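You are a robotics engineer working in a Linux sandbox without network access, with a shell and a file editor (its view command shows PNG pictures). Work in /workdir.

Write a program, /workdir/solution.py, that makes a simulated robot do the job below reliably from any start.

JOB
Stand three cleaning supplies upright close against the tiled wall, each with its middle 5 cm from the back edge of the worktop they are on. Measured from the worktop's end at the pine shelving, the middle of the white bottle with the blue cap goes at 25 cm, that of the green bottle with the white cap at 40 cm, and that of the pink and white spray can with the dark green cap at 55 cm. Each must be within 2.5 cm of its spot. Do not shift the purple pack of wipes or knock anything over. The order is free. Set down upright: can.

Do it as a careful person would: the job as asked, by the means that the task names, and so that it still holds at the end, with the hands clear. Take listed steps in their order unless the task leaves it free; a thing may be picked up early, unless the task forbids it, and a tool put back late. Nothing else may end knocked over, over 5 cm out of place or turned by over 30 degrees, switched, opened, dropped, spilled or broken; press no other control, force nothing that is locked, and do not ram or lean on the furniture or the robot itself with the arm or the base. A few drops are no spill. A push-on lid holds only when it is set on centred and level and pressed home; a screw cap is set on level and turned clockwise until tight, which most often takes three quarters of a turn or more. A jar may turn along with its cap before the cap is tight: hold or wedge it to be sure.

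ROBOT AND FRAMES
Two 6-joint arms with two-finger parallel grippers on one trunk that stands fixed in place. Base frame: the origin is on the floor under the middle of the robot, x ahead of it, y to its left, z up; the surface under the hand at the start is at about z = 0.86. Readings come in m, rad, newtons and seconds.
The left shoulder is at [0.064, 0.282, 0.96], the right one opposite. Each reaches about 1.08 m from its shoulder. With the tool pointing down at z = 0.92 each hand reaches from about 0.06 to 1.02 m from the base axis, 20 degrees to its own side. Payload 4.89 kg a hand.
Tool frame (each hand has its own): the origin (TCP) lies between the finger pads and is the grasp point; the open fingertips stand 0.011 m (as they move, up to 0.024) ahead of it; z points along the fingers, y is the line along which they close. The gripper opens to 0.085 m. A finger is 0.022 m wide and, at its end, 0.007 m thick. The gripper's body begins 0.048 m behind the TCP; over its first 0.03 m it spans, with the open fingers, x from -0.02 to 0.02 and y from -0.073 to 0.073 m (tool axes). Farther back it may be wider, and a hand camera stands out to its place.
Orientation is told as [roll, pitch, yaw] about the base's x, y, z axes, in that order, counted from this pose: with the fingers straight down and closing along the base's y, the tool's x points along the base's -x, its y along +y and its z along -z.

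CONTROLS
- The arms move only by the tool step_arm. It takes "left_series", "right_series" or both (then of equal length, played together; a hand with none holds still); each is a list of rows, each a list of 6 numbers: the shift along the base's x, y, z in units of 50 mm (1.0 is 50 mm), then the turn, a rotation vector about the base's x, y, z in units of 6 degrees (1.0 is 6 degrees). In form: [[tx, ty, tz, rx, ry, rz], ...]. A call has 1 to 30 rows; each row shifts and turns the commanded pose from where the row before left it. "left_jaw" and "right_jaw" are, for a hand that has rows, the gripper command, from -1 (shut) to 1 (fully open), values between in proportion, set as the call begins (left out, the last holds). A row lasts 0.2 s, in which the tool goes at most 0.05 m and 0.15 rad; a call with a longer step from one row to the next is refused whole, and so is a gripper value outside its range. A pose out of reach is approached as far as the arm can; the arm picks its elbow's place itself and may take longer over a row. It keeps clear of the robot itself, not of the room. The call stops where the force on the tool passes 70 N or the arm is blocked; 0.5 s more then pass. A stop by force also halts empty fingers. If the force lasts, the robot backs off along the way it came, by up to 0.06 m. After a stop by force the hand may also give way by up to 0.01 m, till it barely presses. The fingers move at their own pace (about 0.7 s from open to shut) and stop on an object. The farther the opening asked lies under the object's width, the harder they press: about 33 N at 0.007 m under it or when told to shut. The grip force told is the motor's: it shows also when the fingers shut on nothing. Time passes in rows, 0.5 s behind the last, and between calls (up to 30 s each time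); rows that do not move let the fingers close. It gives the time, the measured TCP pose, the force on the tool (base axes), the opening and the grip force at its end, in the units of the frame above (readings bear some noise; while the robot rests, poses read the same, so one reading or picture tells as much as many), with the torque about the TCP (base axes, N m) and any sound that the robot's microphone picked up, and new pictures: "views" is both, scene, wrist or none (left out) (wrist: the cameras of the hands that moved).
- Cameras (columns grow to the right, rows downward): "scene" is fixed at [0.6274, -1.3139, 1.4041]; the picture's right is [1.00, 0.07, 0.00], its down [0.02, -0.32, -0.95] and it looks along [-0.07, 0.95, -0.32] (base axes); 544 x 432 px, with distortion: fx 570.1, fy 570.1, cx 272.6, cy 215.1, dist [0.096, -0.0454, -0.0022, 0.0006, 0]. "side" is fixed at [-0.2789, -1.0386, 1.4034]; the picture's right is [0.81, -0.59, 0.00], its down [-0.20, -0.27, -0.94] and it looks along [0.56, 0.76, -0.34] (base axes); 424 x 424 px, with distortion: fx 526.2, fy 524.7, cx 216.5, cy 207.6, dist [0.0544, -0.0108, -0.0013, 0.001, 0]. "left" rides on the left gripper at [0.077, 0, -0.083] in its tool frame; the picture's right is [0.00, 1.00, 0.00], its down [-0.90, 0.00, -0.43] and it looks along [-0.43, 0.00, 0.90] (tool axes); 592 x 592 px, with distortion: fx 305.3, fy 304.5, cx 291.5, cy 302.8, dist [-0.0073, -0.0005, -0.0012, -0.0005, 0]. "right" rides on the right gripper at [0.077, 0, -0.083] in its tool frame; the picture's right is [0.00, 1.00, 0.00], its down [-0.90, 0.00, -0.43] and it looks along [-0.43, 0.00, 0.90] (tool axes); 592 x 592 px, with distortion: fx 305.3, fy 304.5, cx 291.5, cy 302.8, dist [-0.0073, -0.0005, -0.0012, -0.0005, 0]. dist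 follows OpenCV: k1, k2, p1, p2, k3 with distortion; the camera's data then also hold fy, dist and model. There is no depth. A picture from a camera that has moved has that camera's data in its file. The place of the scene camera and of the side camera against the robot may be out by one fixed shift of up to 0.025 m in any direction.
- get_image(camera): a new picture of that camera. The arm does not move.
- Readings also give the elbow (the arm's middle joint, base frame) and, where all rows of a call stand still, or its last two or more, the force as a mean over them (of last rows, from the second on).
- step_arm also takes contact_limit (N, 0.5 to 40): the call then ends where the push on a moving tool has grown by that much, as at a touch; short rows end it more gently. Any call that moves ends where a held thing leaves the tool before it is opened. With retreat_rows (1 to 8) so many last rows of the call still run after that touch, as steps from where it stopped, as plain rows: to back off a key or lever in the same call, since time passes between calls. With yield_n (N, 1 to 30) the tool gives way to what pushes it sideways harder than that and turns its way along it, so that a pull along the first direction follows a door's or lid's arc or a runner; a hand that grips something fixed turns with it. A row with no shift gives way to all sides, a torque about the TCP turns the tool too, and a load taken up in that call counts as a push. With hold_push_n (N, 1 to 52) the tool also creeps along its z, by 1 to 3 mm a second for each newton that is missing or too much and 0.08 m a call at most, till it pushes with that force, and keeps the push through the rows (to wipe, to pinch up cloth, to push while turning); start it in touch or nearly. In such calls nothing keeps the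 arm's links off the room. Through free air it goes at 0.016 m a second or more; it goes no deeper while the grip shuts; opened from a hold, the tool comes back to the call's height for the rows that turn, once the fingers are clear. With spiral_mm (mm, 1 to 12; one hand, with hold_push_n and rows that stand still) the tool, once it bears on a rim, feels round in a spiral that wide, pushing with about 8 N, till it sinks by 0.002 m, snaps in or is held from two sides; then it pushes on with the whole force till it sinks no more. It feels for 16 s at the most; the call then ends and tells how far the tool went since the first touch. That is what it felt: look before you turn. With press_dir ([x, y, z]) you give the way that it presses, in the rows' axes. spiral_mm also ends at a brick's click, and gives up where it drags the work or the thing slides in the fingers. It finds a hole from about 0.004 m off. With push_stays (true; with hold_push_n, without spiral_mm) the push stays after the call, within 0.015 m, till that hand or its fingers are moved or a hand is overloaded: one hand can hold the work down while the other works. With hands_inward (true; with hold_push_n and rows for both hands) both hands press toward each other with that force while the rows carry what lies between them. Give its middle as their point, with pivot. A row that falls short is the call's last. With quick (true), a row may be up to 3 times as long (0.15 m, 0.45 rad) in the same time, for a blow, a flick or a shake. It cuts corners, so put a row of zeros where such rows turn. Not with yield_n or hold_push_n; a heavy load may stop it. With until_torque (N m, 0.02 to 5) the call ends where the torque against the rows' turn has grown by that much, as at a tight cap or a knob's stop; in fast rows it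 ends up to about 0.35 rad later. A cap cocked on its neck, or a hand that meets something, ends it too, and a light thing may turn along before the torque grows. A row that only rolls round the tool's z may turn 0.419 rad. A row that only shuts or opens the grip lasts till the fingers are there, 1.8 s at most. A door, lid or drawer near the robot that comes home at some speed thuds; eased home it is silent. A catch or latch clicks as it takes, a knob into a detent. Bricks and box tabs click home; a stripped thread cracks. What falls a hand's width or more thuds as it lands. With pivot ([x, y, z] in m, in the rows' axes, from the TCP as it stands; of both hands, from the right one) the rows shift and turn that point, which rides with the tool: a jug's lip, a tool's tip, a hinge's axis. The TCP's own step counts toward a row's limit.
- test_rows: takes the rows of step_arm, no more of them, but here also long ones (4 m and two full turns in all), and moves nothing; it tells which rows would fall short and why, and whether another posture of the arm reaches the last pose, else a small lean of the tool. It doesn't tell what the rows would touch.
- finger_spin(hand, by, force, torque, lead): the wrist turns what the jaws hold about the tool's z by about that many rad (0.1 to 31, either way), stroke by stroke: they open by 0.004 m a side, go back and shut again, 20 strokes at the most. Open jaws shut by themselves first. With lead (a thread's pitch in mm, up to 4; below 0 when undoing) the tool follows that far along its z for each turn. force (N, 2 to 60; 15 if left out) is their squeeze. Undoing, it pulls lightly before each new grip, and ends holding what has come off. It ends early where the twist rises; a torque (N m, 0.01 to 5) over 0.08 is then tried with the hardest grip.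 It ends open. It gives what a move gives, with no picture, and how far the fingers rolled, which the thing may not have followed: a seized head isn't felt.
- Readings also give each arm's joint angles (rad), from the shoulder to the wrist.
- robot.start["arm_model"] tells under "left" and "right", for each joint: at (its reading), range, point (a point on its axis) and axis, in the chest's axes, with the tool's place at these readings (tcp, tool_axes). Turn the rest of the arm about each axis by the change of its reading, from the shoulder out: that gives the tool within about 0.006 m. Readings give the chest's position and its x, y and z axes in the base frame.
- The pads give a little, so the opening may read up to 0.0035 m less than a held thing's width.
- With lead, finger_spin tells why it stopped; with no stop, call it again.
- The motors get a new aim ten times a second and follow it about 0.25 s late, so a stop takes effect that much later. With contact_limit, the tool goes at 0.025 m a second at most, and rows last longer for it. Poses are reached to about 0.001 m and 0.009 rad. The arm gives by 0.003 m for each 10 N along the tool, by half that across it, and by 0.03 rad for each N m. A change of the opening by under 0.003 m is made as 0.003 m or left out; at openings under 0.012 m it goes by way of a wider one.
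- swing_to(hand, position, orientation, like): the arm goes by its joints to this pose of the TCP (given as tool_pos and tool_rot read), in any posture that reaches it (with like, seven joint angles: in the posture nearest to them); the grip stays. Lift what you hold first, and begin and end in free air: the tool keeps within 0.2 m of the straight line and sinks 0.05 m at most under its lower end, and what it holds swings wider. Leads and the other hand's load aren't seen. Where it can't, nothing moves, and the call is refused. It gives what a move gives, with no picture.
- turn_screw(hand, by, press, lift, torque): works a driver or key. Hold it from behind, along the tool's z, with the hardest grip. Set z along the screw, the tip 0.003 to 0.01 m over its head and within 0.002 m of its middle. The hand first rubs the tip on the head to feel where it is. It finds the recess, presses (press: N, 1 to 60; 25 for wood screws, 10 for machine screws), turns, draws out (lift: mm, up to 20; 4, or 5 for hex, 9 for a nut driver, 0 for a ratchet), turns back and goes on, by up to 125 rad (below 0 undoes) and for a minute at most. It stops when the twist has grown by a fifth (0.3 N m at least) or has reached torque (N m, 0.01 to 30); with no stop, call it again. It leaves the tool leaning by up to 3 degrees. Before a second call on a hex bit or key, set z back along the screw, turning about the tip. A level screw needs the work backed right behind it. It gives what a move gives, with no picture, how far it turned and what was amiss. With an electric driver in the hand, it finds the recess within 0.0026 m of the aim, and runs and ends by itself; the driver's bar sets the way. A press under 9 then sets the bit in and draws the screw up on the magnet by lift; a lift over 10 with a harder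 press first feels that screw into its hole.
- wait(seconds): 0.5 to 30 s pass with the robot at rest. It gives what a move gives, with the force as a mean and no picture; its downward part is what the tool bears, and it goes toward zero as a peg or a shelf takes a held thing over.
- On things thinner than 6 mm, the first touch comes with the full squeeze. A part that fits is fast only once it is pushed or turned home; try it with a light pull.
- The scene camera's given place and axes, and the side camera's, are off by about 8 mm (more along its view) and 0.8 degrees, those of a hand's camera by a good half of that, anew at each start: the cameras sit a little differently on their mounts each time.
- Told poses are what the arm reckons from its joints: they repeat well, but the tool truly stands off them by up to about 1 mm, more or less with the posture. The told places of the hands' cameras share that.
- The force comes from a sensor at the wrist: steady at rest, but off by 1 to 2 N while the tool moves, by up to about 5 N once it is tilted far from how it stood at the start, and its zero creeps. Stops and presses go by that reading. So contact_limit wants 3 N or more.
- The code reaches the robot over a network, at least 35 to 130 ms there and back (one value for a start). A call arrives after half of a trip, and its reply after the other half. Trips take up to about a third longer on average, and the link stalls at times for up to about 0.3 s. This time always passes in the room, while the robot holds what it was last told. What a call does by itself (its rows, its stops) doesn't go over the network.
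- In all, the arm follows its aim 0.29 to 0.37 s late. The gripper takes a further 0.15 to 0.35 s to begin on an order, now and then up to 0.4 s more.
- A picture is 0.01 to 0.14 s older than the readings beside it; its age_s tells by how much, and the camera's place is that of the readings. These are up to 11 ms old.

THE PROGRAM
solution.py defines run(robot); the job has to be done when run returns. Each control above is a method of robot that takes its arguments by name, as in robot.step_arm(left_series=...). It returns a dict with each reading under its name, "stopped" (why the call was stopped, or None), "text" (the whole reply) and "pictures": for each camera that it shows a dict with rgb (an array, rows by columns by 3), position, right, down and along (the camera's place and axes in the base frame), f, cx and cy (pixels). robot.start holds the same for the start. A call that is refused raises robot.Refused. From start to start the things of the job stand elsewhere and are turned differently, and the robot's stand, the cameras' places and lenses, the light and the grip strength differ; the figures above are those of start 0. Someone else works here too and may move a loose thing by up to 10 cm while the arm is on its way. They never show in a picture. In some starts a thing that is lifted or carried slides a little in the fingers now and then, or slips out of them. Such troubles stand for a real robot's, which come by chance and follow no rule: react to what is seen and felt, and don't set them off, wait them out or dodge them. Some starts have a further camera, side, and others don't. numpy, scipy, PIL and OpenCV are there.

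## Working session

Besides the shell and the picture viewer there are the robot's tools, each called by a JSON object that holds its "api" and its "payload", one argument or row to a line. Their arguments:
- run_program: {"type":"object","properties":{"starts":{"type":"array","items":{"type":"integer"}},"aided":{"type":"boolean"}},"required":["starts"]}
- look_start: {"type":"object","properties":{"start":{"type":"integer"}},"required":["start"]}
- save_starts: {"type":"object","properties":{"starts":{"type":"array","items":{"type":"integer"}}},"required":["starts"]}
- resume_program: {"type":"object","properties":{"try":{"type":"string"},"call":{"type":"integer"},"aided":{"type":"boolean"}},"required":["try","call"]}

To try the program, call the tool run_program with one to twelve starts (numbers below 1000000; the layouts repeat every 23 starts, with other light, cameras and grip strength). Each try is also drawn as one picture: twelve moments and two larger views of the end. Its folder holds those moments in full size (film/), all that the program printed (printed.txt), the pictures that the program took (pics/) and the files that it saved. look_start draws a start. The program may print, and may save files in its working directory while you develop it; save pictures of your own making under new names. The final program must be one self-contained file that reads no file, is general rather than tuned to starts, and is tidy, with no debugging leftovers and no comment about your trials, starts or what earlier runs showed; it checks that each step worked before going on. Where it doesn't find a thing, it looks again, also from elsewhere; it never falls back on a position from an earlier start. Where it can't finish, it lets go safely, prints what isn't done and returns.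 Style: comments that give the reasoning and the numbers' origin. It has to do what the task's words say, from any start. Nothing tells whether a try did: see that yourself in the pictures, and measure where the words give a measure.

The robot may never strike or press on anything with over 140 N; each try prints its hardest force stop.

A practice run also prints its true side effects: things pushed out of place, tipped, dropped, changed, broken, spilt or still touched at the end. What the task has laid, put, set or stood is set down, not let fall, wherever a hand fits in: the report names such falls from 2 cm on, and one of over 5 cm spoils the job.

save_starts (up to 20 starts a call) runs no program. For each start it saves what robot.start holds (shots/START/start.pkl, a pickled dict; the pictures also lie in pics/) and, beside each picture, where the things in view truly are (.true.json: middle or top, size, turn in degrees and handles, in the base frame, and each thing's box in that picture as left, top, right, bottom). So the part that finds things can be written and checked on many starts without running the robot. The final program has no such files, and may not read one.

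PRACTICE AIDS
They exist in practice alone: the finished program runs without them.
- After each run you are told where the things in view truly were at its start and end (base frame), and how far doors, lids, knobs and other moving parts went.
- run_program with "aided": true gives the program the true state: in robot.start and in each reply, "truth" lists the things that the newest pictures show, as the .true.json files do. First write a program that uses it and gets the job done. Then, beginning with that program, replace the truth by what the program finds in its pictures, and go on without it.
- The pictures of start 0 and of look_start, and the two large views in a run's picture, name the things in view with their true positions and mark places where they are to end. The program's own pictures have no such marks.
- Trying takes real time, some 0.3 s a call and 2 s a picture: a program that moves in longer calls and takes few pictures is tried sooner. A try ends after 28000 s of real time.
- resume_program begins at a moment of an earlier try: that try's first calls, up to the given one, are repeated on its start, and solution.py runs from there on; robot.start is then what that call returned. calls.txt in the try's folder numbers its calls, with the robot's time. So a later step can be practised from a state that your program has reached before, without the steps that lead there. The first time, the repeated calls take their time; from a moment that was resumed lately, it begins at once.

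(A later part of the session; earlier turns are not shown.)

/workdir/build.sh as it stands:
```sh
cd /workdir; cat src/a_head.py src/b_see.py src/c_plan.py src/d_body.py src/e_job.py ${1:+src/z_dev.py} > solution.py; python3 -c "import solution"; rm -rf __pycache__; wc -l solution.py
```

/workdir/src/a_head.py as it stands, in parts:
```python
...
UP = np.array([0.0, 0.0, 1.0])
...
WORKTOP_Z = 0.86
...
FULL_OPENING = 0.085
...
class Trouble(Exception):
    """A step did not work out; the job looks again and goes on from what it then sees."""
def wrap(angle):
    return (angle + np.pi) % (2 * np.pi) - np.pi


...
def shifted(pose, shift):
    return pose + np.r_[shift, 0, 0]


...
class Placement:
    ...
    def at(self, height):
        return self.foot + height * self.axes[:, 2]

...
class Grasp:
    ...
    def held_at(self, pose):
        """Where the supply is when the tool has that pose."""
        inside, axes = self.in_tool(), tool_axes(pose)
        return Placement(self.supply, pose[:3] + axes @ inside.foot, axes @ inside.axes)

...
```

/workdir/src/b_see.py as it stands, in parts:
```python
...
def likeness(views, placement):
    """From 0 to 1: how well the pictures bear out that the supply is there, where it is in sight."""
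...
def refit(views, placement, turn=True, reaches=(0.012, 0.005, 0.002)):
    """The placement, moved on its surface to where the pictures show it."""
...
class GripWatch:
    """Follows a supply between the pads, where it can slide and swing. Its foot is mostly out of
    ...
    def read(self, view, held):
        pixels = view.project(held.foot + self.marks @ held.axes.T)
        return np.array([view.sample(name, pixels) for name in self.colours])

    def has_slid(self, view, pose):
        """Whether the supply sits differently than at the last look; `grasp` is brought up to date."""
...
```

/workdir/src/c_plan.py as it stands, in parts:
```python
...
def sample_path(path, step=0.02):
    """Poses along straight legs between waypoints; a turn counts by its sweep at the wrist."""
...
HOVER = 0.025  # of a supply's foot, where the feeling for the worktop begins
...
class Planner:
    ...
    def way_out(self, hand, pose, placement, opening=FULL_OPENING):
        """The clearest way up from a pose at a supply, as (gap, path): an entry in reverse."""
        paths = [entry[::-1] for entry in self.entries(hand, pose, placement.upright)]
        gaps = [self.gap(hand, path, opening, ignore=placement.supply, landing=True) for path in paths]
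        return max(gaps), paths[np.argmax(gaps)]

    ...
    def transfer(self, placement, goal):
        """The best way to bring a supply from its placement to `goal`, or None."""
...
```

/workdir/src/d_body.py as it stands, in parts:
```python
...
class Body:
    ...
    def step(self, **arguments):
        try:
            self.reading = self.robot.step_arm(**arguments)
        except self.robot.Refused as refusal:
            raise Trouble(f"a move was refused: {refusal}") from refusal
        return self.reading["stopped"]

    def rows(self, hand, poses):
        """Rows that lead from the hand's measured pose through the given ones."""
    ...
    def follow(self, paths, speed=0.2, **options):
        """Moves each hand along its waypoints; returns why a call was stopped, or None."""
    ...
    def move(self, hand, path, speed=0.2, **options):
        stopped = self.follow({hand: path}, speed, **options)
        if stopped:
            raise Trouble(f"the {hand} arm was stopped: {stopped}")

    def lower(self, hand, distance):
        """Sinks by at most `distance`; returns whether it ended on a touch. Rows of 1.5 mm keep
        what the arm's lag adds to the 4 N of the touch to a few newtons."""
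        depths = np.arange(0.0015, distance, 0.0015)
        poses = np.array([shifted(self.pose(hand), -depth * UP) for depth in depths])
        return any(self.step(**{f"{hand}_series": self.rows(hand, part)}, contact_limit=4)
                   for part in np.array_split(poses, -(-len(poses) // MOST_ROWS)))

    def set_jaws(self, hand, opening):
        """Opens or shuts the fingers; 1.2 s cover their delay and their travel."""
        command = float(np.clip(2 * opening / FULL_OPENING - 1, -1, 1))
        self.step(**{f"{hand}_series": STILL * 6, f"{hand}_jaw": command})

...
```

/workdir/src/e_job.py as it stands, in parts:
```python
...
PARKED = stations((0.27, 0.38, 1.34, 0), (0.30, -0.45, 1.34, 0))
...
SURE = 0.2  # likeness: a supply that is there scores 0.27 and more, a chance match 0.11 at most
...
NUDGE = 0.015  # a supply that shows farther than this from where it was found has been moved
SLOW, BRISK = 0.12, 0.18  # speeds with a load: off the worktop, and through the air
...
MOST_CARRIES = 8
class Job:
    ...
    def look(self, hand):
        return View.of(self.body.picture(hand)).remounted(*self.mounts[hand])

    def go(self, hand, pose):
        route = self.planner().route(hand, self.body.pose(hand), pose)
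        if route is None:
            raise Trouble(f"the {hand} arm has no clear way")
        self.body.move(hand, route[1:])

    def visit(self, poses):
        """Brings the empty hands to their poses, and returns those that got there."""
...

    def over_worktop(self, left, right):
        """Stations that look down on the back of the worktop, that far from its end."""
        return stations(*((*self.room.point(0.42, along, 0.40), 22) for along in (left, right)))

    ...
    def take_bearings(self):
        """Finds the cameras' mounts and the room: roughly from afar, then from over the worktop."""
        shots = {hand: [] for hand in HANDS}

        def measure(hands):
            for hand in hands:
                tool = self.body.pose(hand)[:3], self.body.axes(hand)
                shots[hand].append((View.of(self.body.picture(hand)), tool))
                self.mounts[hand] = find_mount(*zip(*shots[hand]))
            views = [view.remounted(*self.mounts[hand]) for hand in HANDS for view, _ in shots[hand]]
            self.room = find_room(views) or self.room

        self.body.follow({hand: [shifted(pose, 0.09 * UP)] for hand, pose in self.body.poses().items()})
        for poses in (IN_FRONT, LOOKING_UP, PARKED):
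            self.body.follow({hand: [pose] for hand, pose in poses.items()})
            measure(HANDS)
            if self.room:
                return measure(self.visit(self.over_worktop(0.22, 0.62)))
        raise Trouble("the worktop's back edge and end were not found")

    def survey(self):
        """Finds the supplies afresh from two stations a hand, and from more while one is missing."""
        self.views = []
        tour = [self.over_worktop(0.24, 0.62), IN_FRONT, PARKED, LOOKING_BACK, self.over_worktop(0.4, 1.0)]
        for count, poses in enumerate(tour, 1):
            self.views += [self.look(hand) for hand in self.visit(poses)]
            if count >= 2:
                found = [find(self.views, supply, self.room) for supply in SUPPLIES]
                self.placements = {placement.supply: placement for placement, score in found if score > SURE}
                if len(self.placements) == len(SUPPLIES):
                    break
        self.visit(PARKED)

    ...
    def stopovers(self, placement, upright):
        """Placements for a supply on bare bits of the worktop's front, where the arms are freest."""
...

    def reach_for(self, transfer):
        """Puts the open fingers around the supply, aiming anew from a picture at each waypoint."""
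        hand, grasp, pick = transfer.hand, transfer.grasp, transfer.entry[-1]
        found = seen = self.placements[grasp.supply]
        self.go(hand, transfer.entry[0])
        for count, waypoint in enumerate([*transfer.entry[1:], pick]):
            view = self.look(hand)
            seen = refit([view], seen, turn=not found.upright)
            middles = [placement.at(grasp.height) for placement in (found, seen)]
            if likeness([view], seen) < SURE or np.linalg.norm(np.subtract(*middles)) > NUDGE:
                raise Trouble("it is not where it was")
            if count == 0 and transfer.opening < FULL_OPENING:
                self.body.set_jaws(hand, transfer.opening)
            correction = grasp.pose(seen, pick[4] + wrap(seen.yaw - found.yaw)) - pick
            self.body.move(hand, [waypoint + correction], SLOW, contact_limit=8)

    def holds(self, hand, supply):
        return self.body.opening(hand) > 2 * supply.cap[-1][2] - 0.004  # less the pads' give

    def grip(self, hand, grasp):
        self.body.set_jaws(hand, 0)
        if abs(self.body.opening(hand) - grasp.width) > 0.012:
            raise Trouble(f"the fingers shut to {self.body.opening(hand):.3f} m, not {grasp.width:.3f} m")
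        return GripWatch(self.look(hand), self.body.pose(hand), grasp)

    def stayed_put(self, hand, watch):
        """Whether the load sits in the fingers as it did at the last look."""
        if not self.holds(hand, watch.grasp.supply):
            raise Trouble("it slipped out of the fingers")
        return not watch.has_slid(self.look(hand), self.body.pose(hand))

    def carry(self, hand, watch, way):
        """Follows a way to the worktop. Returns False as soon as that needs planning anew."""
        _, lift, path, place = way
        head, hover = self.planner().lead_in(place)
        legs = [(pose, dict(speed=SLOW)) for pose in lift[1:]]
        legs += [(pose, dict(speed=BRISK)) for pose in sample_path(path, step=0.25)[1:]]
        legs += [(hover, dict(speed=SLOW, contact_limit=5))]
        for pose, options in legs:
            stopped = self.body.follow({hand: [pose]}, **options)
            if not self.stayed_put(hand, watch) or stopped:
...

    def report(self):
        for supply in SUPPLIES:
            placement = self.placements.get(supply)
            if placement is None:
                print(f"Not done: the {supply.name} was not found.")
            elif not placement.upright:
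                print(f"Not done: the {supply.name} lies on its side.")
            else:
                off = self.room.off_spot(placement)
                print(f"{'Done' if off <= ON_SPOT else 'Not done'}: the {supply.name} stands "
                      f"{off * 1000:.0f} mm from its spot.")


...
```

```bash
cd /workdir; python3 - <<'E'
p='src/e_job.py'; s=open(p).read()
old=s[s.index("    def reach_for(self"):s.index("    def report(self)")]
new='''    def reach_for(self, transfer):
        """Puts the open fingers around the supply, aiming anew from a picture at each waypoint."""
        hand, grasp, pick = transfer.hand, transfer.grasp, transfer.entry[-1]
        found = seen = self.placements[grasp.supply]
        self.go(hand, transfer.entry[0])
        views = []
        for waypoint in [*transfer.entry[1:], pick]:
            views.append(self.look(hand))
            seen = refit(views, seen, turn=not found.upright)
            shift = np.linalg.norm(seen.at(grasp.height) - found.at(grasp.height))
            if shift > NUDGE or likeness(views[-1:], seen) < SURE:
                raise Trouble("it is not where it was")
            if len(views) == 1 and transfer.opening < FULL_OPENING:
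                self.body.set_jaws(hand, transfer.opening)
            correction = grasp.pose(seen, pick[4] + wrap(seen.yaw - found.yaw)) - pick
            self.body.move(hand, [waypoint + correction], SLOW, contact_limit=8)

    def grip(self, hand, grasp):
        """Shuts the fingers. They turn a bottle square, so their opening tells which side they hold."""
        self.body.set_jaws(hand, 0)
        misfit = lambda grasp: abs(self.body.opening(hand) - grasp.width)
        grasp = min(grasp, replace(grasp, across_wide=not grasp.across_wide), key=misfit)
        if misfit(grasp) > 0.01:
            raise Trouble(f"the fingers shut to {self.body.opening(hand) * 1000:.0f} mm")
        return GripWatch(self.look(hand), self.body.pose(hand), grasp)

    def holds(self, hand):
        return self.body.opening(hand) > 0.012  # the green cap's tip, less what the pads give

    def stayed_put(self, hand, watch):
        """Whether the load sits in the fingers as it did at the last look."""
        if not self.holds(hand):
            raise Trouble("it slipped out of the fingers")
        return not watch.has_slid(self.look(hand), self.body.pose(hand))

    def carry(self, hand, watch, way):
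        """Follows a way until the load rests on the worktop. Returns False as soon as the way needs
        planning anew."""
        _, lift, path, place = way
        legs = [(pose, dict(speed=SLOW)) for pose in lift[1:]]
        legs += [(pose, dict(speed=BRISK)) for pose in sample_path(path, step=0.25)[1:]]
        legs += [(shifted(place, HOVER * UP), dict(speed=SLOW, contact_limit=5))]
        for pose, options in legs:
            stopped = self.body.follow({hand: [pose]}, **options)
            if stopped:
                self.body.set_jaws(hand, 0)  # empty fingers need a moment to show it
            if not self.stayed_put(hand, watch) or stopped:
                return False
        # A touch at another height than the worktop's is on something else, or with the load askew.
        touched = self.body.lower(hand, HOVER + 0.015)
        level = abs(self.body.pose(hand)[2] - place[2]) < 0.015
        return self.stayed_put(hand, watch) and touched and level

    def set_down(self, hand, watch, goals):
        """Brings the load to the first of the goals that it can reach as it now sits in the hand,
        or else straight down."""
        for _ in range(MOST_CARRIES):
            planner = self.planner()
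            ways = (planner.carry(hand, watch.grasp, self.body.pose(hand), goal) for goal in goals)
            way = next(filter(None, ways), None)
            if way is None or self.carry(hand, watch, way):
                break
        else:
            way = None
        if way is None:
            self.body.lower(hand, self.body.pose(hand)[2] - WORKTOP_Z)
        self.placements[watch.grasp.supply] = watch.grasp.held_at(self.body.pose(hand))

    def perform(self, transfer):
        """Moves one supply. However that goes, the hand ends empty and parked."""
        hand, supply, opening = transfer.hand, transfer.grasp.supply, transfer.opening
        origin = self.placements[supply]
        try:
            self.reach_for(transfer)
            watch = self.grip(hand, transfer.grasp)
            self.set_down(hand, watch, [transfer.goal, *self.stopovers(origin, True), origin])
            opening = FULL_OPENING
        except Trouble as trouble:
            print(f"The {supply.name} needs another try: {trouble}.")
        if self.holds(hand):
            self.body.set_jaws(hand, opening)
        _, path = self.planner().way_out(hand, self.body.pose(hand), self.placements[supply],
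                                         self.body.opening(hand))
        self.body.follow({hand: path[1:]}, SLOW)
        self.visit({hand: PARKED[hand]})
        if self.body.opening(hand) < FULL_OPENING - 0.002:
            self.body.set_jaws(hand, FULL_OPENING)

'''
s=s.replace(old,new)
s=s.replace("self.over_worktop(0.22, 0.62)","self.over_worktop()").replace("self.over_worktop(0.24, 0.62)","self.over_worktop()").replace("def over_worktop(self, left, right):","def over_worktop(self, left=0.23, right=0.62):")
open(p,'w').write(s)
p='src/d_body.py'; s=open(p).read()
s=s.replace('''        try:
            self.reading = self.robot.step_arm(**arguments)
        except self.robot.Refused as refusal:
            raise Trouble(f"a move was refused: {refusal}") from refusal
        return self.reading["stopped"]
''','''        """One call of step_arm; returns why it was stopped or refused, or None."""
        try:
            self.reading = self.robot.step_arm(**arguments)
        except self.robot.Refused as refusal:
            return str(refusal)
        return self.reading["stopped"]
''')
open(p,'w').write(s)
E
sh build.sh dev
```

```text
1288 solution.py
```

{"api": "run_program", "payload": {
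  "starts": [46,49,55,57]
}}

```text
start 46: the program ran to its end; ended at 398 s after 202 calls; force stops 0; side effects: none; picture: runs/011_start46/film.png
truly, at the start (base frame, m): cream cleaner middle [0.537, 0.163, 0.963], turned 0.0 degrees; kitchen unit worktop top [0.591, -0.253, 0.86], turned -90.0 degrees; washing-up liquid middle [0.321, 0.037, 0.972], turned 0.0 degrees; air freshener can middle [0.447, -0.073, 0.957], turned 23.0 degrees; pack of floor wipes middle [0.311, -0.351, 0.886], turned 109.0 degrees; cream cleaner flip lid middle [0.537, 0.163, 1.07], turned to -0.0 degrees (shut 0.0, open 150.0); lid middle [0.447, -0.073, 1.05], turned 23.0 degrees; wooden scrubbing brush middle [0.54, 0.23, 0.907], turned 0.0 degrees; vinegar mister cap middle [0.703, 0.37, 0.978], turned -70.0 degrees; water mister button middle [0.734, 0.321, 0.981], slid to -0.0 (shut 0.0, open 0.004); water mister cap middle [0.734, 0.321, 0.978], turned -70.0 degrees; towel roll middle [0.616, 0.48, 1.051]; soap mister button middle [0.75, 0.378, 0.981], slid to -0.0 (shut 0.0, open 0.004); soap mister cap middle [0.75, 0.378, 0.978], turned -70.0 degrees; vinegar mister middle [0.703, 0.37, 0.915], turned -70.0 degrees; water mister middle [0.734, 0.321, 0.915], turned -70.0 degrees
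truly, at the end (base frame, m): cream cleaner middle [0.936, 0.145, 0.963], turned 29.0 degrees; kitchen unit worktop top [0.591, -0.253, 0.86], turned -90.0 degrees; washing-up liquid middle [0.94, -0.003, 0.973], turned 11.0 degrees; air freshener can middle [0.941, -0.153, 0.957], turned 7.0 degrees; pack of floor wipes middle [0.311, -0.351, 0.886], turned 109.0 degrees; sign slider middle [0.592, 0.523, 1.278], slid to 0.0 (shut 0.0, open 0.058); sesame jar middle [0.582, 0.518, 1.544], turned -90.0 degrees; dishwasher sign middle [0.621, 0.528, 1.278], turned 0.0 degrees
truly, parts that move: cream cleaner flip lid turns from 0 (shut) to 150 (open) degrees: -0 at the start, -0 to -0 on the way, -0 at the end; water mister button slides from 0 (shut) to 4 (open) mm: -0 at the start, -0 to -0 on the way, -0 at the end; soap mister button slides from 0 (shut) to 4 (open) mm: -0 at the start, -0 to -0 on the way, -0 at the end; sign slider slides from 0 (shut) to 58 (open) mm: 0 at the start, 0 to 0 on the way, 0 at the end; vinegar mister button slides from 0 (shut) to 4 (open) mm: -0 at the start, -0 to -0 on the way, -0 at the end
room 0.992 0.397 0.3
green r h120 t55 w0 yaw 0 op85 ->[0.05 0.4 ] 
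  stop t=56 stopped in row 5 (right hand): the held thing left the tool; the comma
The green bottle needs another try: it slipped out of the fingers.
green r h120 t55 w0 yaw 8 op85 ->[0.05 0.4 ] 
  stop t=114 stopped in row 8 (right hand): the held thing left the tool; the comma
The green bottle needs another try: it slipped out of the fingers.
white l h145 t47 w0 yaw 1 op85 ->[0.05 0.25] 
spray r h135 t56 w0 yaw 0 op85 ->[0.05 0.55] 
green r h140 t37 w0 yaw -5 op85 ->[0.05 0.4 ] 
  stop t=302 stopped in row 7 (right hand): the held thing left the tool; the comma
The green bottle needs another try: it slipped out of the fingers.
green r h140 t37 w0 yaw -4 op85 ->[0.05 0.4 ] 
Done: the white bottle stands 5 mm from its spot.
Done: the green bottle stands 1 mm from its spot.
Done: the spray can stands 0 mm from its spot.
clock 398 real 470 pics 79

start 49: the program ran to its end; ended at 433 s after 198 calls; force stops 0; side effects: none; picture: runs/011_start49/film.png
truly, at the start (base frame, m): cream cleaner middle [0.118, 0.122, 0.82], turned -20.0 degrees; kitchen unit worktop top [0.591, -0.203, 0.86], turned -90.0 degrees; washing-up liquid middle [0.397, 0.0, 0.972], turned 0.0 degrees; air freshener can middle [0.383, 0.151, 0.957], turned -107.0 degrees; pack of floor wipes middle [0.338, -0.381, 0.886], turned 48.0 degrees; lid middle [0.383, 0.151, 1.05], turned -107.0 degrees; sponge middle [0.53, -0.17, 0.876]; steel scourer middle [0.64, -0.23, 0.877]; nail brush middle [0.615, 0.02, 0.877], turned 88.0 degrees; wooden scrubbing brush middle [0.54, 0.28, 0.907], turned 0.0 degrees; spray arm middle [0.545, 0.03, 0.868], turned 84.0 degrees; vinegar bowl middle [0.55, -0.34, 0.894], turned 0.0 degrees; water mister button middle [0.734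, 0.371, 0.981], slid to -0.0 (shut 0.0, open 0.004); water mister cap middle [0.734, 0.371, 0.978], turned -70.0 degrees; vinegar mister cap middle [0.703, 0.42, 0.978], turned -70.0 degrees; towel roll middle [0.616, 0.53, 1.051]
truly, at the end (base frame, m): cream cleaner middle [0.117, 0.122, 0.82], turned -20.0 degrees; kitchen unit worktop top [0.591, -0.203, 0.86], turned -90.0 degrees; washing-up liquid middle [0.397, 0.0, 0.972], turned 0.0 degrees; air freshener can middle [0.383, 0.151, 0.957], turned -107.0 degrees; pack of floor wipes middle [0.338, -0.381, 0.886], turned 48.0 degrees; lid middle [0.383, 0.151, 1.05], turned -107.0 degrees; sesame jar middle [0.582, 0.568, 1.544], turned -90.0 degrees
truly, parts that move: water mister button slides from 0 (shut) to 4 (open) mm: -0 at the start, -0 to -0 on the way, -0 at the end; vinegar mister button slides from 0 (shut) to 4 (open) mm: -0 at the start, -0 to -0 on the way, -0 at the end; soap mister button slides from 0 (shut) to 4 (open) mm: -0 at the start, -0 to -0 on the way, -0 at the end; cream cleaner flip lid turns from 0 (shut) to 150 (open) degrees: 0 at the start, 0 to 0 on the way, 0 at the end
room 0.992 0.444 0.2
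white l h110 t58 w1 yaw -109 op85 ->[0.05 0.25] 
The white bottle needs another try: it is not where it was.
white l h110 t58 w1 yaw -109 op85 ->[0.05 0.25] 
The white bottle needs another try: it is not where it was.
white l h110 t58 w1 yaw -109 op85 ->[0.05 0.25] 
The white bottle needs another try: it is not where it was.
white l h110 t58 w1 yaw -109 op85 ->[0.05 0.25] 
The white bottle needs another try: it is not where it was.
white l h110 t58 w1 yaw -109 op85 ->[0.05 0.25] 
The white bottle needs another try: it is not where it was.
white l h110 t58 w1 yaw -109 op85 ->[0.05 0.25] 
The white bottle needs another try: it is not where it was.
white l h110 t58 w1 yaw -109 op85 ->[0.05 0.25] 
The white bottle needs another try: it is not where it was.
white l h110 t58 w1 yaw -108 op85 ->[0.05 0.25] 
The white bottle needs another try: it is not where it was.
white l h110 t58 w1 yaw -108 op85 ->[0.05 0.25] 
The white bottle needs another try: it is not where it was.
white l h110 t58 w1 yaw -108 op85 ->[0.05 0.25] 
The white bottle needs another try: it is not where it was.
white l h110 t58 w1 yaw -108 op85 ->[0.05 0.25] 
The white bottle needs another try: it is not where it was.
white l h110 t58 w1 yaw -109 op85 ->[0.05 0.25] 
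The white bottle needs another try: it is not where it was.
Not done: the white bottle lies on its side.
Not done: the green bottle stands 549 mm from its spot.
Not done: the spray can stands 616 mm from its spot.
clock 433 real 645 pics 68

start 55: the program ran to its end; ended at 389 s after 214 calls; force stops 0; side effects: none; picture: runs/011_start55/film.png
truly, at the start (base frame, m): cream cleaner middle [0.318, 0.048, 0.963], turned 0.0 degrees; kitchen unit worktop top [0.641, -0.303, 0.86], turned -90.0 degrees; washing-up liquid middle [0.853, -0.149, 0.885], turned 150.0 degrees; air freshener can middle [0.442, -0.351, 0.957], turned -45.0 degrees; pack of floor wipes middle [0.354, -0.67, 0.886], turned 89.0 degrees; lid middle [0.442, -0.351, 1.05], turned -45.0 degrees; vinegar bowl middle [0.6, -0.44, 0.894], turned 0.0 degrees; cream cleaner flip lid middle [0.318, 0.048, 1.07], turned to -0.0 degrees (shut 0.0, open 150.0); sponge middle [0.58, -0.27, 0.876]; wooden scrubbing brush middle [0.59, 0.18, 0.907], turned 0.0 degrees; steel scourer middle [0.69, -0.33, 0.877]; towel roll middle [0.666, 0.43, 1.051]; vinegar mister button middle [0.753, 0.32, 0.981], slid to -0.0 (shut 0.0, open 0.004); vinegar mister cap middle [0.753, 0.32, 0.978], turned -70.0 degrees; water mister button middle [0.784, 0.271, 0.981], slid to -0.0 (shut 0.0, open 0.004); water mister cap middle [0.784, 0.271, 0.978], turned -70.0 degrees
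truly, at the end (base frame, m): cream cleaner middle [0.984, 0.107, 0.963], turned 26.0 degrees; kitchen unit worktop top [0.641, -0.303, 0.86], turned -90.0 degrees; washing-up liquid middle [0.997, -0.055, 0.973], turned 77.0 degrees; air freshener can middle [0.983, -0.199, 0.957], turned -9.0 degrees; pack of floor wipes middle [0.354, -0.67, 0.886], turned 89.0 degrees
truly, parts that move: cream cleaner flip lid turns from 0 (shut) to 150 (open) degrees: -0 at the start, -0 to 0.1 on the way, -0 at the end; vinegar mister button slides from 0 (shut) to 4 (open) mm: -0 at the start, -0 to -0 on the way, -0 at the end; water mister button slides from 0 (shut) to 4 (open) mm: -0 at the start, -0 to -0 on the way, -0 at the end; soap mister button slides from 0 (shut) to 4 (open) mm: -0 at the start, -0 to -0 on the way, -0 at the end; top kitchen unit drawer slides from 0 (shut) to 655 (open) mm: 0 at the start, 0 to 0 on the way, 0 at the end; second kitchen unit drawer slides from 0 (shut) to 655 (open) mm: 0 at the start, 0 to 0 on the way, 0 at the end; sign slider slides from 0 (shut) to 58 (open) mm: 0 at the start, 0 to 0 on the way, 0 at the end
room 1.045 0.345 -0.1
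green r h65 t78 w1 yaw 59 op85 ->[0.64 0.54] lying
  slid h61 b2 t112
  slid h60 b6 t118
  slid h59 b10 t124
  slid h61 b5 t119
  slid h62 b1 t114
  slid h61 b4 t118
  slid h62 b0 t112
  slid h61 b9 t112
green r h115 t58 w1 yaw 89 op85 ->[0.05 0.4 ] 
spray r h135 t56 w0 yaw -59 op85 ->[0.05 0.55] 
  slid h196 b8 t54
white r h140 t55 w0 yaw 2 op85 ->[0.05 0.25] 
  slid h156 b16 t56
  stop t=335 stopped in row 6 (right hand): the force on the tool changed by as muc
  slid h238 b-6 t88
survey views 8 ['white', 'green', 'spray']
Done: the white bottle stands 13 mm from its spot.
Done: the green bottle stands 9 mm from its spot.
Done: the spray can stands 10 mm from its spot.
clock 389 real 502 pics 93

start 57: the program ran to its end; ended at 318 s after 168 calls; force stops 0; side effects: none; picture: runs/011_start57/film.png
truly, at the start (base frame, m): cream cleaner middle [0.441, 0.379, 0.963], turned 0.0 degrees; kitchen unit worktop top [0.591, -0.253, 0.86], turned -90.0 degrees; washing-up liquid middle [0.452, 0.19, 0.972], turned 0.0 degrees; air freshener can middle [0.325, -0.037, 0.957], turned 12.0 degrees; pack of floor wipes middle [0.286, -0.304, 0.886], turned 7.0 degrees; cream cleaner flip lid middle [0.441, 0.379, 1.07], turned to -0.0 degrees (shut 0.0, open 150.0); wooden scrubbing brush middle [0.54, 0.23, 0.907], turned 0.0 degrees; towel roll middle [0.616, 0.48, 1.051]; lid middle [0.325, -0.037, 1.05], turned 12.0 degrees; sponge middle [0.53, -0.22, 0.876]; vinegar mister button middle [0.703, 0.37, 0.981], slid to -0.0 (shut 0.0, open 0.004); vinegar mister cap middle [0.703, 0.37, 0.978], turned -70.0 degrees; nail brush middle [0.615, -0.03, 0.877], turned 88.0 degrees; water mister button middle [0.734, 0.321, 0.981], slid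 to -0.0 (shut 0.0, open 0.004); water mister cap middle [0.734, 0.321, 0.978], turned -70.0 degrees; spray arm middle [0.545, -0.02, 0.868], turned 84.0 degrees
truly, at the end (base frame, m): cream cleaner middle [0.93, 0.144, 0.963], turned 14.0 degrees; kitchen unit worktop top [0.591, -0.253, 0.86], turned -90.0 degrees; washing-up liquid middle [0.937, -0.005, 0.972], turned -4.0 degrees; air freshener can middle [0.935, -0.157, 0.957], turned -21.0 degrees; pack of floor wipes middle [0.3, -0.307, 0.886], turned 13.0 degrees; sign slider middle [0.592, 0.523, 1.278], slid to 0.0 (shut 0.0, open 0.058); sesame jar middle [0.582, 0.518, 1.544], turned -90.0 degrees; dishwasher sign middle [0.621, 0.528, 1.278], turned 0.0 degrees; semolina jar middle [0.562, 0.648, 1.539], turned -92.0 degrees
truly, parts that move: cream cleaner flip lid turns from 0 (shut) to 150 (open) degrees: -0 at the start, -0 to -0 on the way, -0 at the end; vinegar mister button slides from 0 (shut) to 4 (open) mm: -0 at the start, -0 to -0 on the way, -0 at the end; water mister button slides from 0 (shut) to 4 (open) mm: -0 at the start, -0 to -0 on the way, -0 at the end; sign slider slides from 0 (shut) to 58 (open) mm: 0 at the start, 0 to 0 on the way, 0 at the end; soap mister button slides from 0 (shut) to 4 (open) mm: -0 at the start, -0 to -0 on the way, -0 at the end; top kitchen unit drawer slides from 0 (shut) to 655 (open) mm: 0 at the start, 0 to 0 on the way, 0 at the end
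room 0.993 0.394 -0.3
green r h125 t47 w0 yaw -4 op85 ->[0.05 0.4 ] 
  slid h139 b14 t51
  slid h141 b20 t56
  slid h148 b18 t52
  stop t=73 stopped in row 4 (right hand): the held thing left the tool; the comma
The green bottle needs another try: it slipped out of the fingers.
green l h120 t55 w0 yaw -2 op85 ->[0.05 0.4 ] 
  slid h145 b11 t55
spray r h135 t56 w0 yaw 0 op85 ->[0.05 0.55] 
white l h172 t27 w0 yaw -1 op85 ->[0.05 0.25] 
Done: the white bottle stands 13 mm from its spot.
Done: the green bottle stands 4 mm from its spot.
Done: the spray can stands 4 mm from its spot.
clock 318 real 403 pics 70
```

```bash
cd /workdir; cat > lg.sh <<'E'
# lg.sh run fromtime totime
awk -v a=$2 -v b=$3 '{ if (match($0,/t=[0-9.]+/) && $1=="step") t=substr($0,RSTART+2,RLENGTH-2)+0; if (t>=a && t<=b) print }' runs/$1/log.txt | sed -e 's/^PERFORM.*height=/PERFORM h=/' -e 's/np.True_/T/g; s/np.False_/F/g; s/: the force on the tool changed.*/ CONTACT/; s/: the held thing left.*/ LEFT/; s/^  step //; s/ {} $//; s/contact_limit/cl/' | awk '/^  picture/{printf " pic%s", $2; next} /^  (watch|refit)/{printf " |%s", $0; next} {printf "\n%s", $0}' | cut -c1-210
echo
E
sh lg.sh 011_start46 25 118; sh lg.sh 011_start46 275 306; sh lg.sh 011_start57 25 110
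```

```text
l t=27.4 [0.27, 0.379, 1.341, 0.0, -0.005] w 0.0852 F [0.3, 0.4, -0.4]
r t=29.9 [0.3, -0.45, 1.339, 0.005, 0.002] w 0.0852 F [0.0, 0.2, -0.1]
SURVEY 4 [('white', [0.538, 0.163, 0.96], 3, T, 0.63), ('green', [0.322, 0.036, 0.96], 0, T, 0.67), ('spray', [0.449, -0.073, 0.96], 0, T, 0.62)]
PERFORM h=0.12, back=0.01, tilt=0.9599310885968813, across_wide=False) right
r t=36.7 [0.311, 0.036, 1.135, 0.955, -0.004] w 0.0852 F [-1.6, -0.2, -0.9] pic8 |  refit [0.319, 0.0367, 0.96] 0 0.81
r t=40.9 [0.309, 0.037, 1.058, 0.961, -0.003] w 0.0852 F [-0.9, 0.0, -1.0] {'cl': 8}  pic9 |  refit [0.3194, 0.0367, 0.96] 0 0.52
r t=45.0 [0.309, 0.037, 0.98, 0.961, -0.003] w 0.0852 F [-1.0, 0.2, -1.2] {'cl': 8}  pic10 |  refit [0.3222, 0.0368, 0.96] 0 0.5
r t=46.6 [0.312, 0.037, 0.98, 0.961, -0.003] w 0.0852 F [-1.1, 0.3, -0.9] {'cl': 8} 
r t=49.3 [0.312, 0.037, 0.98, 0.962, -0.007] w 0.0497 F [-1.1, 0.1, -1.2] {'right_jaw': -1.0}  pic11
r t=51.1 [0.312, 0.037, 1.005, 0.962, -0.007] w 0.0497 F [-0.9, 0.3, -5.1] pic12 |  watch False 0.12 0.01 55
r t=53.7 [0.312, 0.037, 1.118, 0.962, -0.007] w 0.0497 F [-1.0, 0.0, -4.9] pic13 |  watch False 0.12 0.01 55
r t=55.5 [0.414, 0.029, 1.118, 0.956, -0.011] w 0.03 F [-0.8, 0.3, -0.5] {} stopped in row 5 (right hand) LEFT
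r t=57.4 [0.414, 0.029, 1.118, 0.958, -0.009] w 0.0 F [-0.9, 0.0, -0.8] {'right_jaw': -1.0} 
r t=59.5 [0.414, 0.029, 1.135, 0.958, -0.009] w 0.0 F [-0.8, 0.0, -0.8]
r t=63.6 [0.3, -0.45, 1.341, -0.0, -0.002] w 0.0 F [-0.4, 0.7, 0.1]
r t=66.5 [0.3, -0.45, 1.341, -0.0, -0.002] w 0.0852 F [-0.7, 0.7, 0.0] {'right_jaw': 1.0} 
l t=69.8 [0.573, 0.164, 1.26, 0.384, 0.002] w 0.0852 F [-1.1, 0.3, -1.1]
r t=73.0 [0.575, -0.225, 1.259, 0.381, 0.006] w 0.0852 F [-1.1, -0.6, -0.2] pic14 pic15
l t=75.9 [0.359, 0.2, 1.37, 0.005, -0.0] w 0.0852 F [0.3, 0.7, -0.7]
r t=78.6 [0.359, -0.25, 1.37, 0.003, -0.002] w 0.0852 F [0.0, -0.1, -0.2] pic16 pic17
l t=82.9 [0.27, 0.379, 1.34, -0.002, -0.0] w 0.0852 F [-0.3, -0.2, -0.3]
r t=85.4 [0.301, -0.45, 1.34, 0.002, -0.0] w 0.0852 F [-0.6, 0.5, -0.5]
SURVEY 4 [('white', [0.538, 0.163, 0.96], 1, T, 0.62), ('green', [0.337, 0.025, 0.96], 8, T, 0.67), ('spray', [0.449, -0.073, 0.96], 0, T, 0.63)]
PERFORM h=0.12, back=0.01, tilt=0.9599310885968813, across_wide=False) right
r t=91.9 [0.327, 0.023, 1.134, 0.96, 0.148] w 0.0852 F [-1.2, -0.2, -0.6] pic18 |  refit [0.3343, 0.025, 0.96] 8 0.81
r t=96.0 [0.324, 0.023, 1.058, 0.96, 0.148] w 0.0852 F [-1.4, 0.2, -0.4] {'cl': 8}  pic19 |  refit [0.3345, 0.0258, 0.96] 8 0.5
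r t=100.1 [0.324, 0.024, 0.98, 0.96, 0.148] w 0.0852 F [-1.2, 0.3, -0.1] {'cl': 8}  pic20 |  refit [0.3346, 0.0259, 0.96] 8 0.48
r t=101.7 [0.324, 0.024, 0.98, 0.956, 0.155] w 0.0852 F [-1.1, 0.1, -0.6] {'cl': 8} 
r t=104.4 [0.325, 0.024, 0.98, 0.956, 0.155] w 0.0512 F [-0.7, -0.5, -0.6] {'right_jaw': -1.0}  pic21
r t=106.2 [0.325, 0.024, 1.005, 0.958, 0.156] w 0.0512 F [-1.6, 0.2, -4.3] pic22 |  watch False 0.12 0.01 55
r t=108.8 [0.324, 0.024, 1.119, 0.957, 0.156] w 0.0512 F [-0.8, 0.7, -4.4] pic23 |  watch False 0.12 0.01 55
r t=111.6 [0.505, 0.014, 1.117, 0.957, 0.107] w 0.0512 F [-1.2, 0.5, -3.9] pic24 |  watch False 0.12 0.01 55
r t=114.4 [0.684, 0.006, 1.117, 0.957, 0.053] w 0.03 F [-1.2, 0.3, -0.2] {} stopped in row 8 (right hand) LEFT
r t=116.3 [0.684, 0.006, 1.116, 0.957, 0.053] w 0.0 F [-1.4, 0.1, -0.5] {'right_jaw': -1.0} 


l t=278.9 [0.27, 0.38, 1.34, 0.003, -0.002] w 0.0848 F [0.4, -0.1, -0.3]
r t=281.4 [0.3, -0.45, 1.34, 0.002, -0.002] w 0.0848 F [-0.3, -0.1, -0.3]
SURVEY 4 [('white', [0.94, 0.145, 0.96], 38, T, 0.43), ('green', [0.702, -0.014, 0.96], 174, T, 0.67), ('spray', [0.945, -0.154, 0.96], 0, T, 0.5)]
PERFORM h=0.14, back=0.01, tilt=0.6457718232379019, across_wide=False) right
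r t=286.7 [0.692, -0.013, 1.135, 0.641, -0.093] w 0.0848 F [-0.9, 0.7, -0.5] pic57 |  refit [0.6991, -0.0137, 0.96] 174 0.61
r t=290.4 [0.689, -0.013, 1.068, 0.651, -0.094] w 0.0848 F [-0.7, 0.1, -0.2] {'cl': 8}  pic58 |  refit [0.6991, -0.0137, 0.96] 174 0.52
r t=294.1 [0.689, -0.013, 1.0, 0.643, -0.092] w 0.0848 F [-0.8, 0.4, -0.4] {'cl': 8}  pic59 |  refit [0.6994, -0.0137, 0.96] 174 0.5
r t=295.8 [0.689, -0.013, 1.0, 0.642, -0.101] w 0.0848 F [-1.0, 0.7, -0.3] {'cl': 8} 
r t=298.2 [0.689, -0.013, 1.0, 0.647, -0.101] w 0.0491 F [-0.3, 0.9, 0.1] {'right_jaw': -1.0}  pic60
r t=300.1 [0.69, -0.013, 1.025, 0.646, -0.102] w 0.0491 F [-1.0, 0.4, -4.4] pic61 |  watch False 0.14 0.01 37
r t=302.2 [0.689, -0.013, 1.13, 0.644, -0.101] w 0.0172 F [-0.9, 0.3, -1.3] {} stopped in row 7 (right hand) LEFT
r t=304.1 [0.689, -0.013, 1.13, 0.644, -0.101] w 0.0 F [-1.0, 0.6, -1.4] {'right_jaw': -1.0} 


l t=27.6 [0.27, 0.381, 1.34, -0.0, -0.003] w 0.0852 F [-0.5, 0.0, 0.1]
r t=30.1 [0.299, -0.45, 1.341, 0.002, 0.005] w 0.0852 F [0.2, 0.2, -0.1]
SURVEY 4 [('white', [0.44, 0.38, 0.96], 0, T, 0.61), ('green', [0.451, 0.192, 0.96], 175, T, 0.65), ('spray', [0.324, -0.035, 0.96], 0, T, 0.53)]
PERFORM h=0.125, back=0.01, tilt=0.8203047484373349, across_wide=False) right
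r t=38.0 [0.442, 0.192, 1.135, 0.819, -0.086] w 0.0852 F [0.3, 0.7, -1.0] pic8 |  refit [0.4499, 0.1903, 0.96] 175 0.65
r t=42.0 [0.44, 0.192, 1.06, 0.819, -0.086] w 0.0852 F [0.1, 0.6, -0.3] {'cl': 8}  pic9 |  refit [0.45, 0.19, 0.96] 175 0.49
r t=46.1 [0.44, 0.191, 0.985, 0.819, -0.086] w 0.0852 F [0.6, 1.4, -0.2] {'cl': 8}  pic10 |  refit [0.45, 0.19, 0.96] 175 0.48
r t=47.7 [0.44, 0.191, 0.985, 0.819, -0.086] w 0.0852 F [0.6, 0.9, -0.3] {'cl': 8} 
r t=50.2 [0.44, 0.191, 0.985, 0.822, -0.087] w 0.0499 F [0.3, 1.3, -0.1] {'right_jaw': -1.0}  pic11
r t=52.7 [0.439, 0.191, 1.011, 0.824, -0.086] w 0.0484 F [-0.6, 1.4, 1.5] pic12 |  watch True 0.14 0.014 51
r t=54.8 [0.44, 0.191, 1.035, 0.822, -0.087] w 0.0484 F [0.3, 0.4, -4.4] pic13 |  watch True 0.141 0.02 57
r t=56.9 [0.44, 0.191, 1.06, 0.822, -0.086] w 0.0484 F [0.2, 0.7, -4.3] pic14 |  watch False 0.141 0.02 57
r t=59.2 [0.44, 0.19, 1.143, 0.822, -0.087] w 0.0484 F [0.3, 0.8, -4.7] pic15 |  watch False 0.141 0.02 57
r t=62.3 [0.651, 0.092, 1.14, 0.911, -0.052] w 0.0484 F [0.3, 1.7, -4.1] pic16 |  watch False 0.141 0.02 57
r t=65.3 [0.861, -0.005, 1.135, 0.986, -0.005] w 0.0468 F [0.4, 1.7, -4.4] pic17 |  watch True 0.149 0.019 52
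r t=67.2 [0.861, -0.005, 1.147, 0.985, -0.006] w 0.0468 F [0.9, 1.3, -4.8] pic18 |  watch False 0.149 0.019 52
r t=69.0 [0.86, -0.005, 1.146, 0.985, -0.006] w 0.0468 F [0.9, 0.8, -4.3] pic19 |  watch False 0.149 0.019 52
r t=70.8 [0.861, -0.005, 1.144, 0.922, 0.001] w 0.0468 F [0.9, 0.9, -4.3] pic20 |  watch False 0.149 0.019 52
r t=73.4 [0.88, -0.006, 1.106, 0.918, -0.008] w 0.034 F [0.0, 1.2, -0.9] {'cl': 5} stopped in row 4 (right hand) LEFT
r t=75.3 [0.88, -0.005, 1.106, 0.918, -0.008] w 0.0 F [0.5, 1.4, -0.7] {'right_jaw': -1.0} 
r t=77.5 [0.881, -0.006, 1.135, 0.918, -0.008] w 0.0 F [0.5, 1.1, -1.4]
r t=82.6 [0.299, -0.45, 1.34, -0.0, 0.005] w 0.0 F [0.2, -0.2, -0.4]
r t=85.5 [0.299, -0.45, 1.34, 0.0, 0.005] w 0.0852 F [0.1, -0.1, -0.1] {'right_jaw': 1.0} 
l t=88.8 [0.572, 0.166, 1.26, 0.383, -0.001] w 0.0852 F [0.1, 1.3, -1.1]
r t=92.1 [0.57, -0.225, 1.26, 0.379, -0.001] w 0.0852 F [-0.3, 0.6, -0.5] pic21 pic22
l t=95.0 [0.36, 0.199, 1.37, -0.0, 0.0] w 0.0852 F [1.0, 0.2, 0.3]
r t=97.5 [0.36, -0.25, 1.371, 0.002, 0.001] w 0.0852 F [0.3, 0.1, -0.6] pic23 pic24
l t=101.9 [0.269, 0.381, 1.34, 0.003, 0.0] w 0.0852 F [-0.4, -0.2, 0.3]
r t=104.4 [0.3, -0.45, 1.34, 0.002, 0.001] w 0.0852 F [-0.1, 0.3, 0.1]
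SURVEY 4 [('white', [0.44, 0.38, 0.96], -3, T, 0.6), ('green', [0.901, 0.02, 0.96], -2, T, 0.22), ('spray', [0.324, -0.035, 0.96], 0, T, 0.53)]
PERFORM h=0.12, back=0.01, tilt=0.9599310885968813, across_wide=False) left
```

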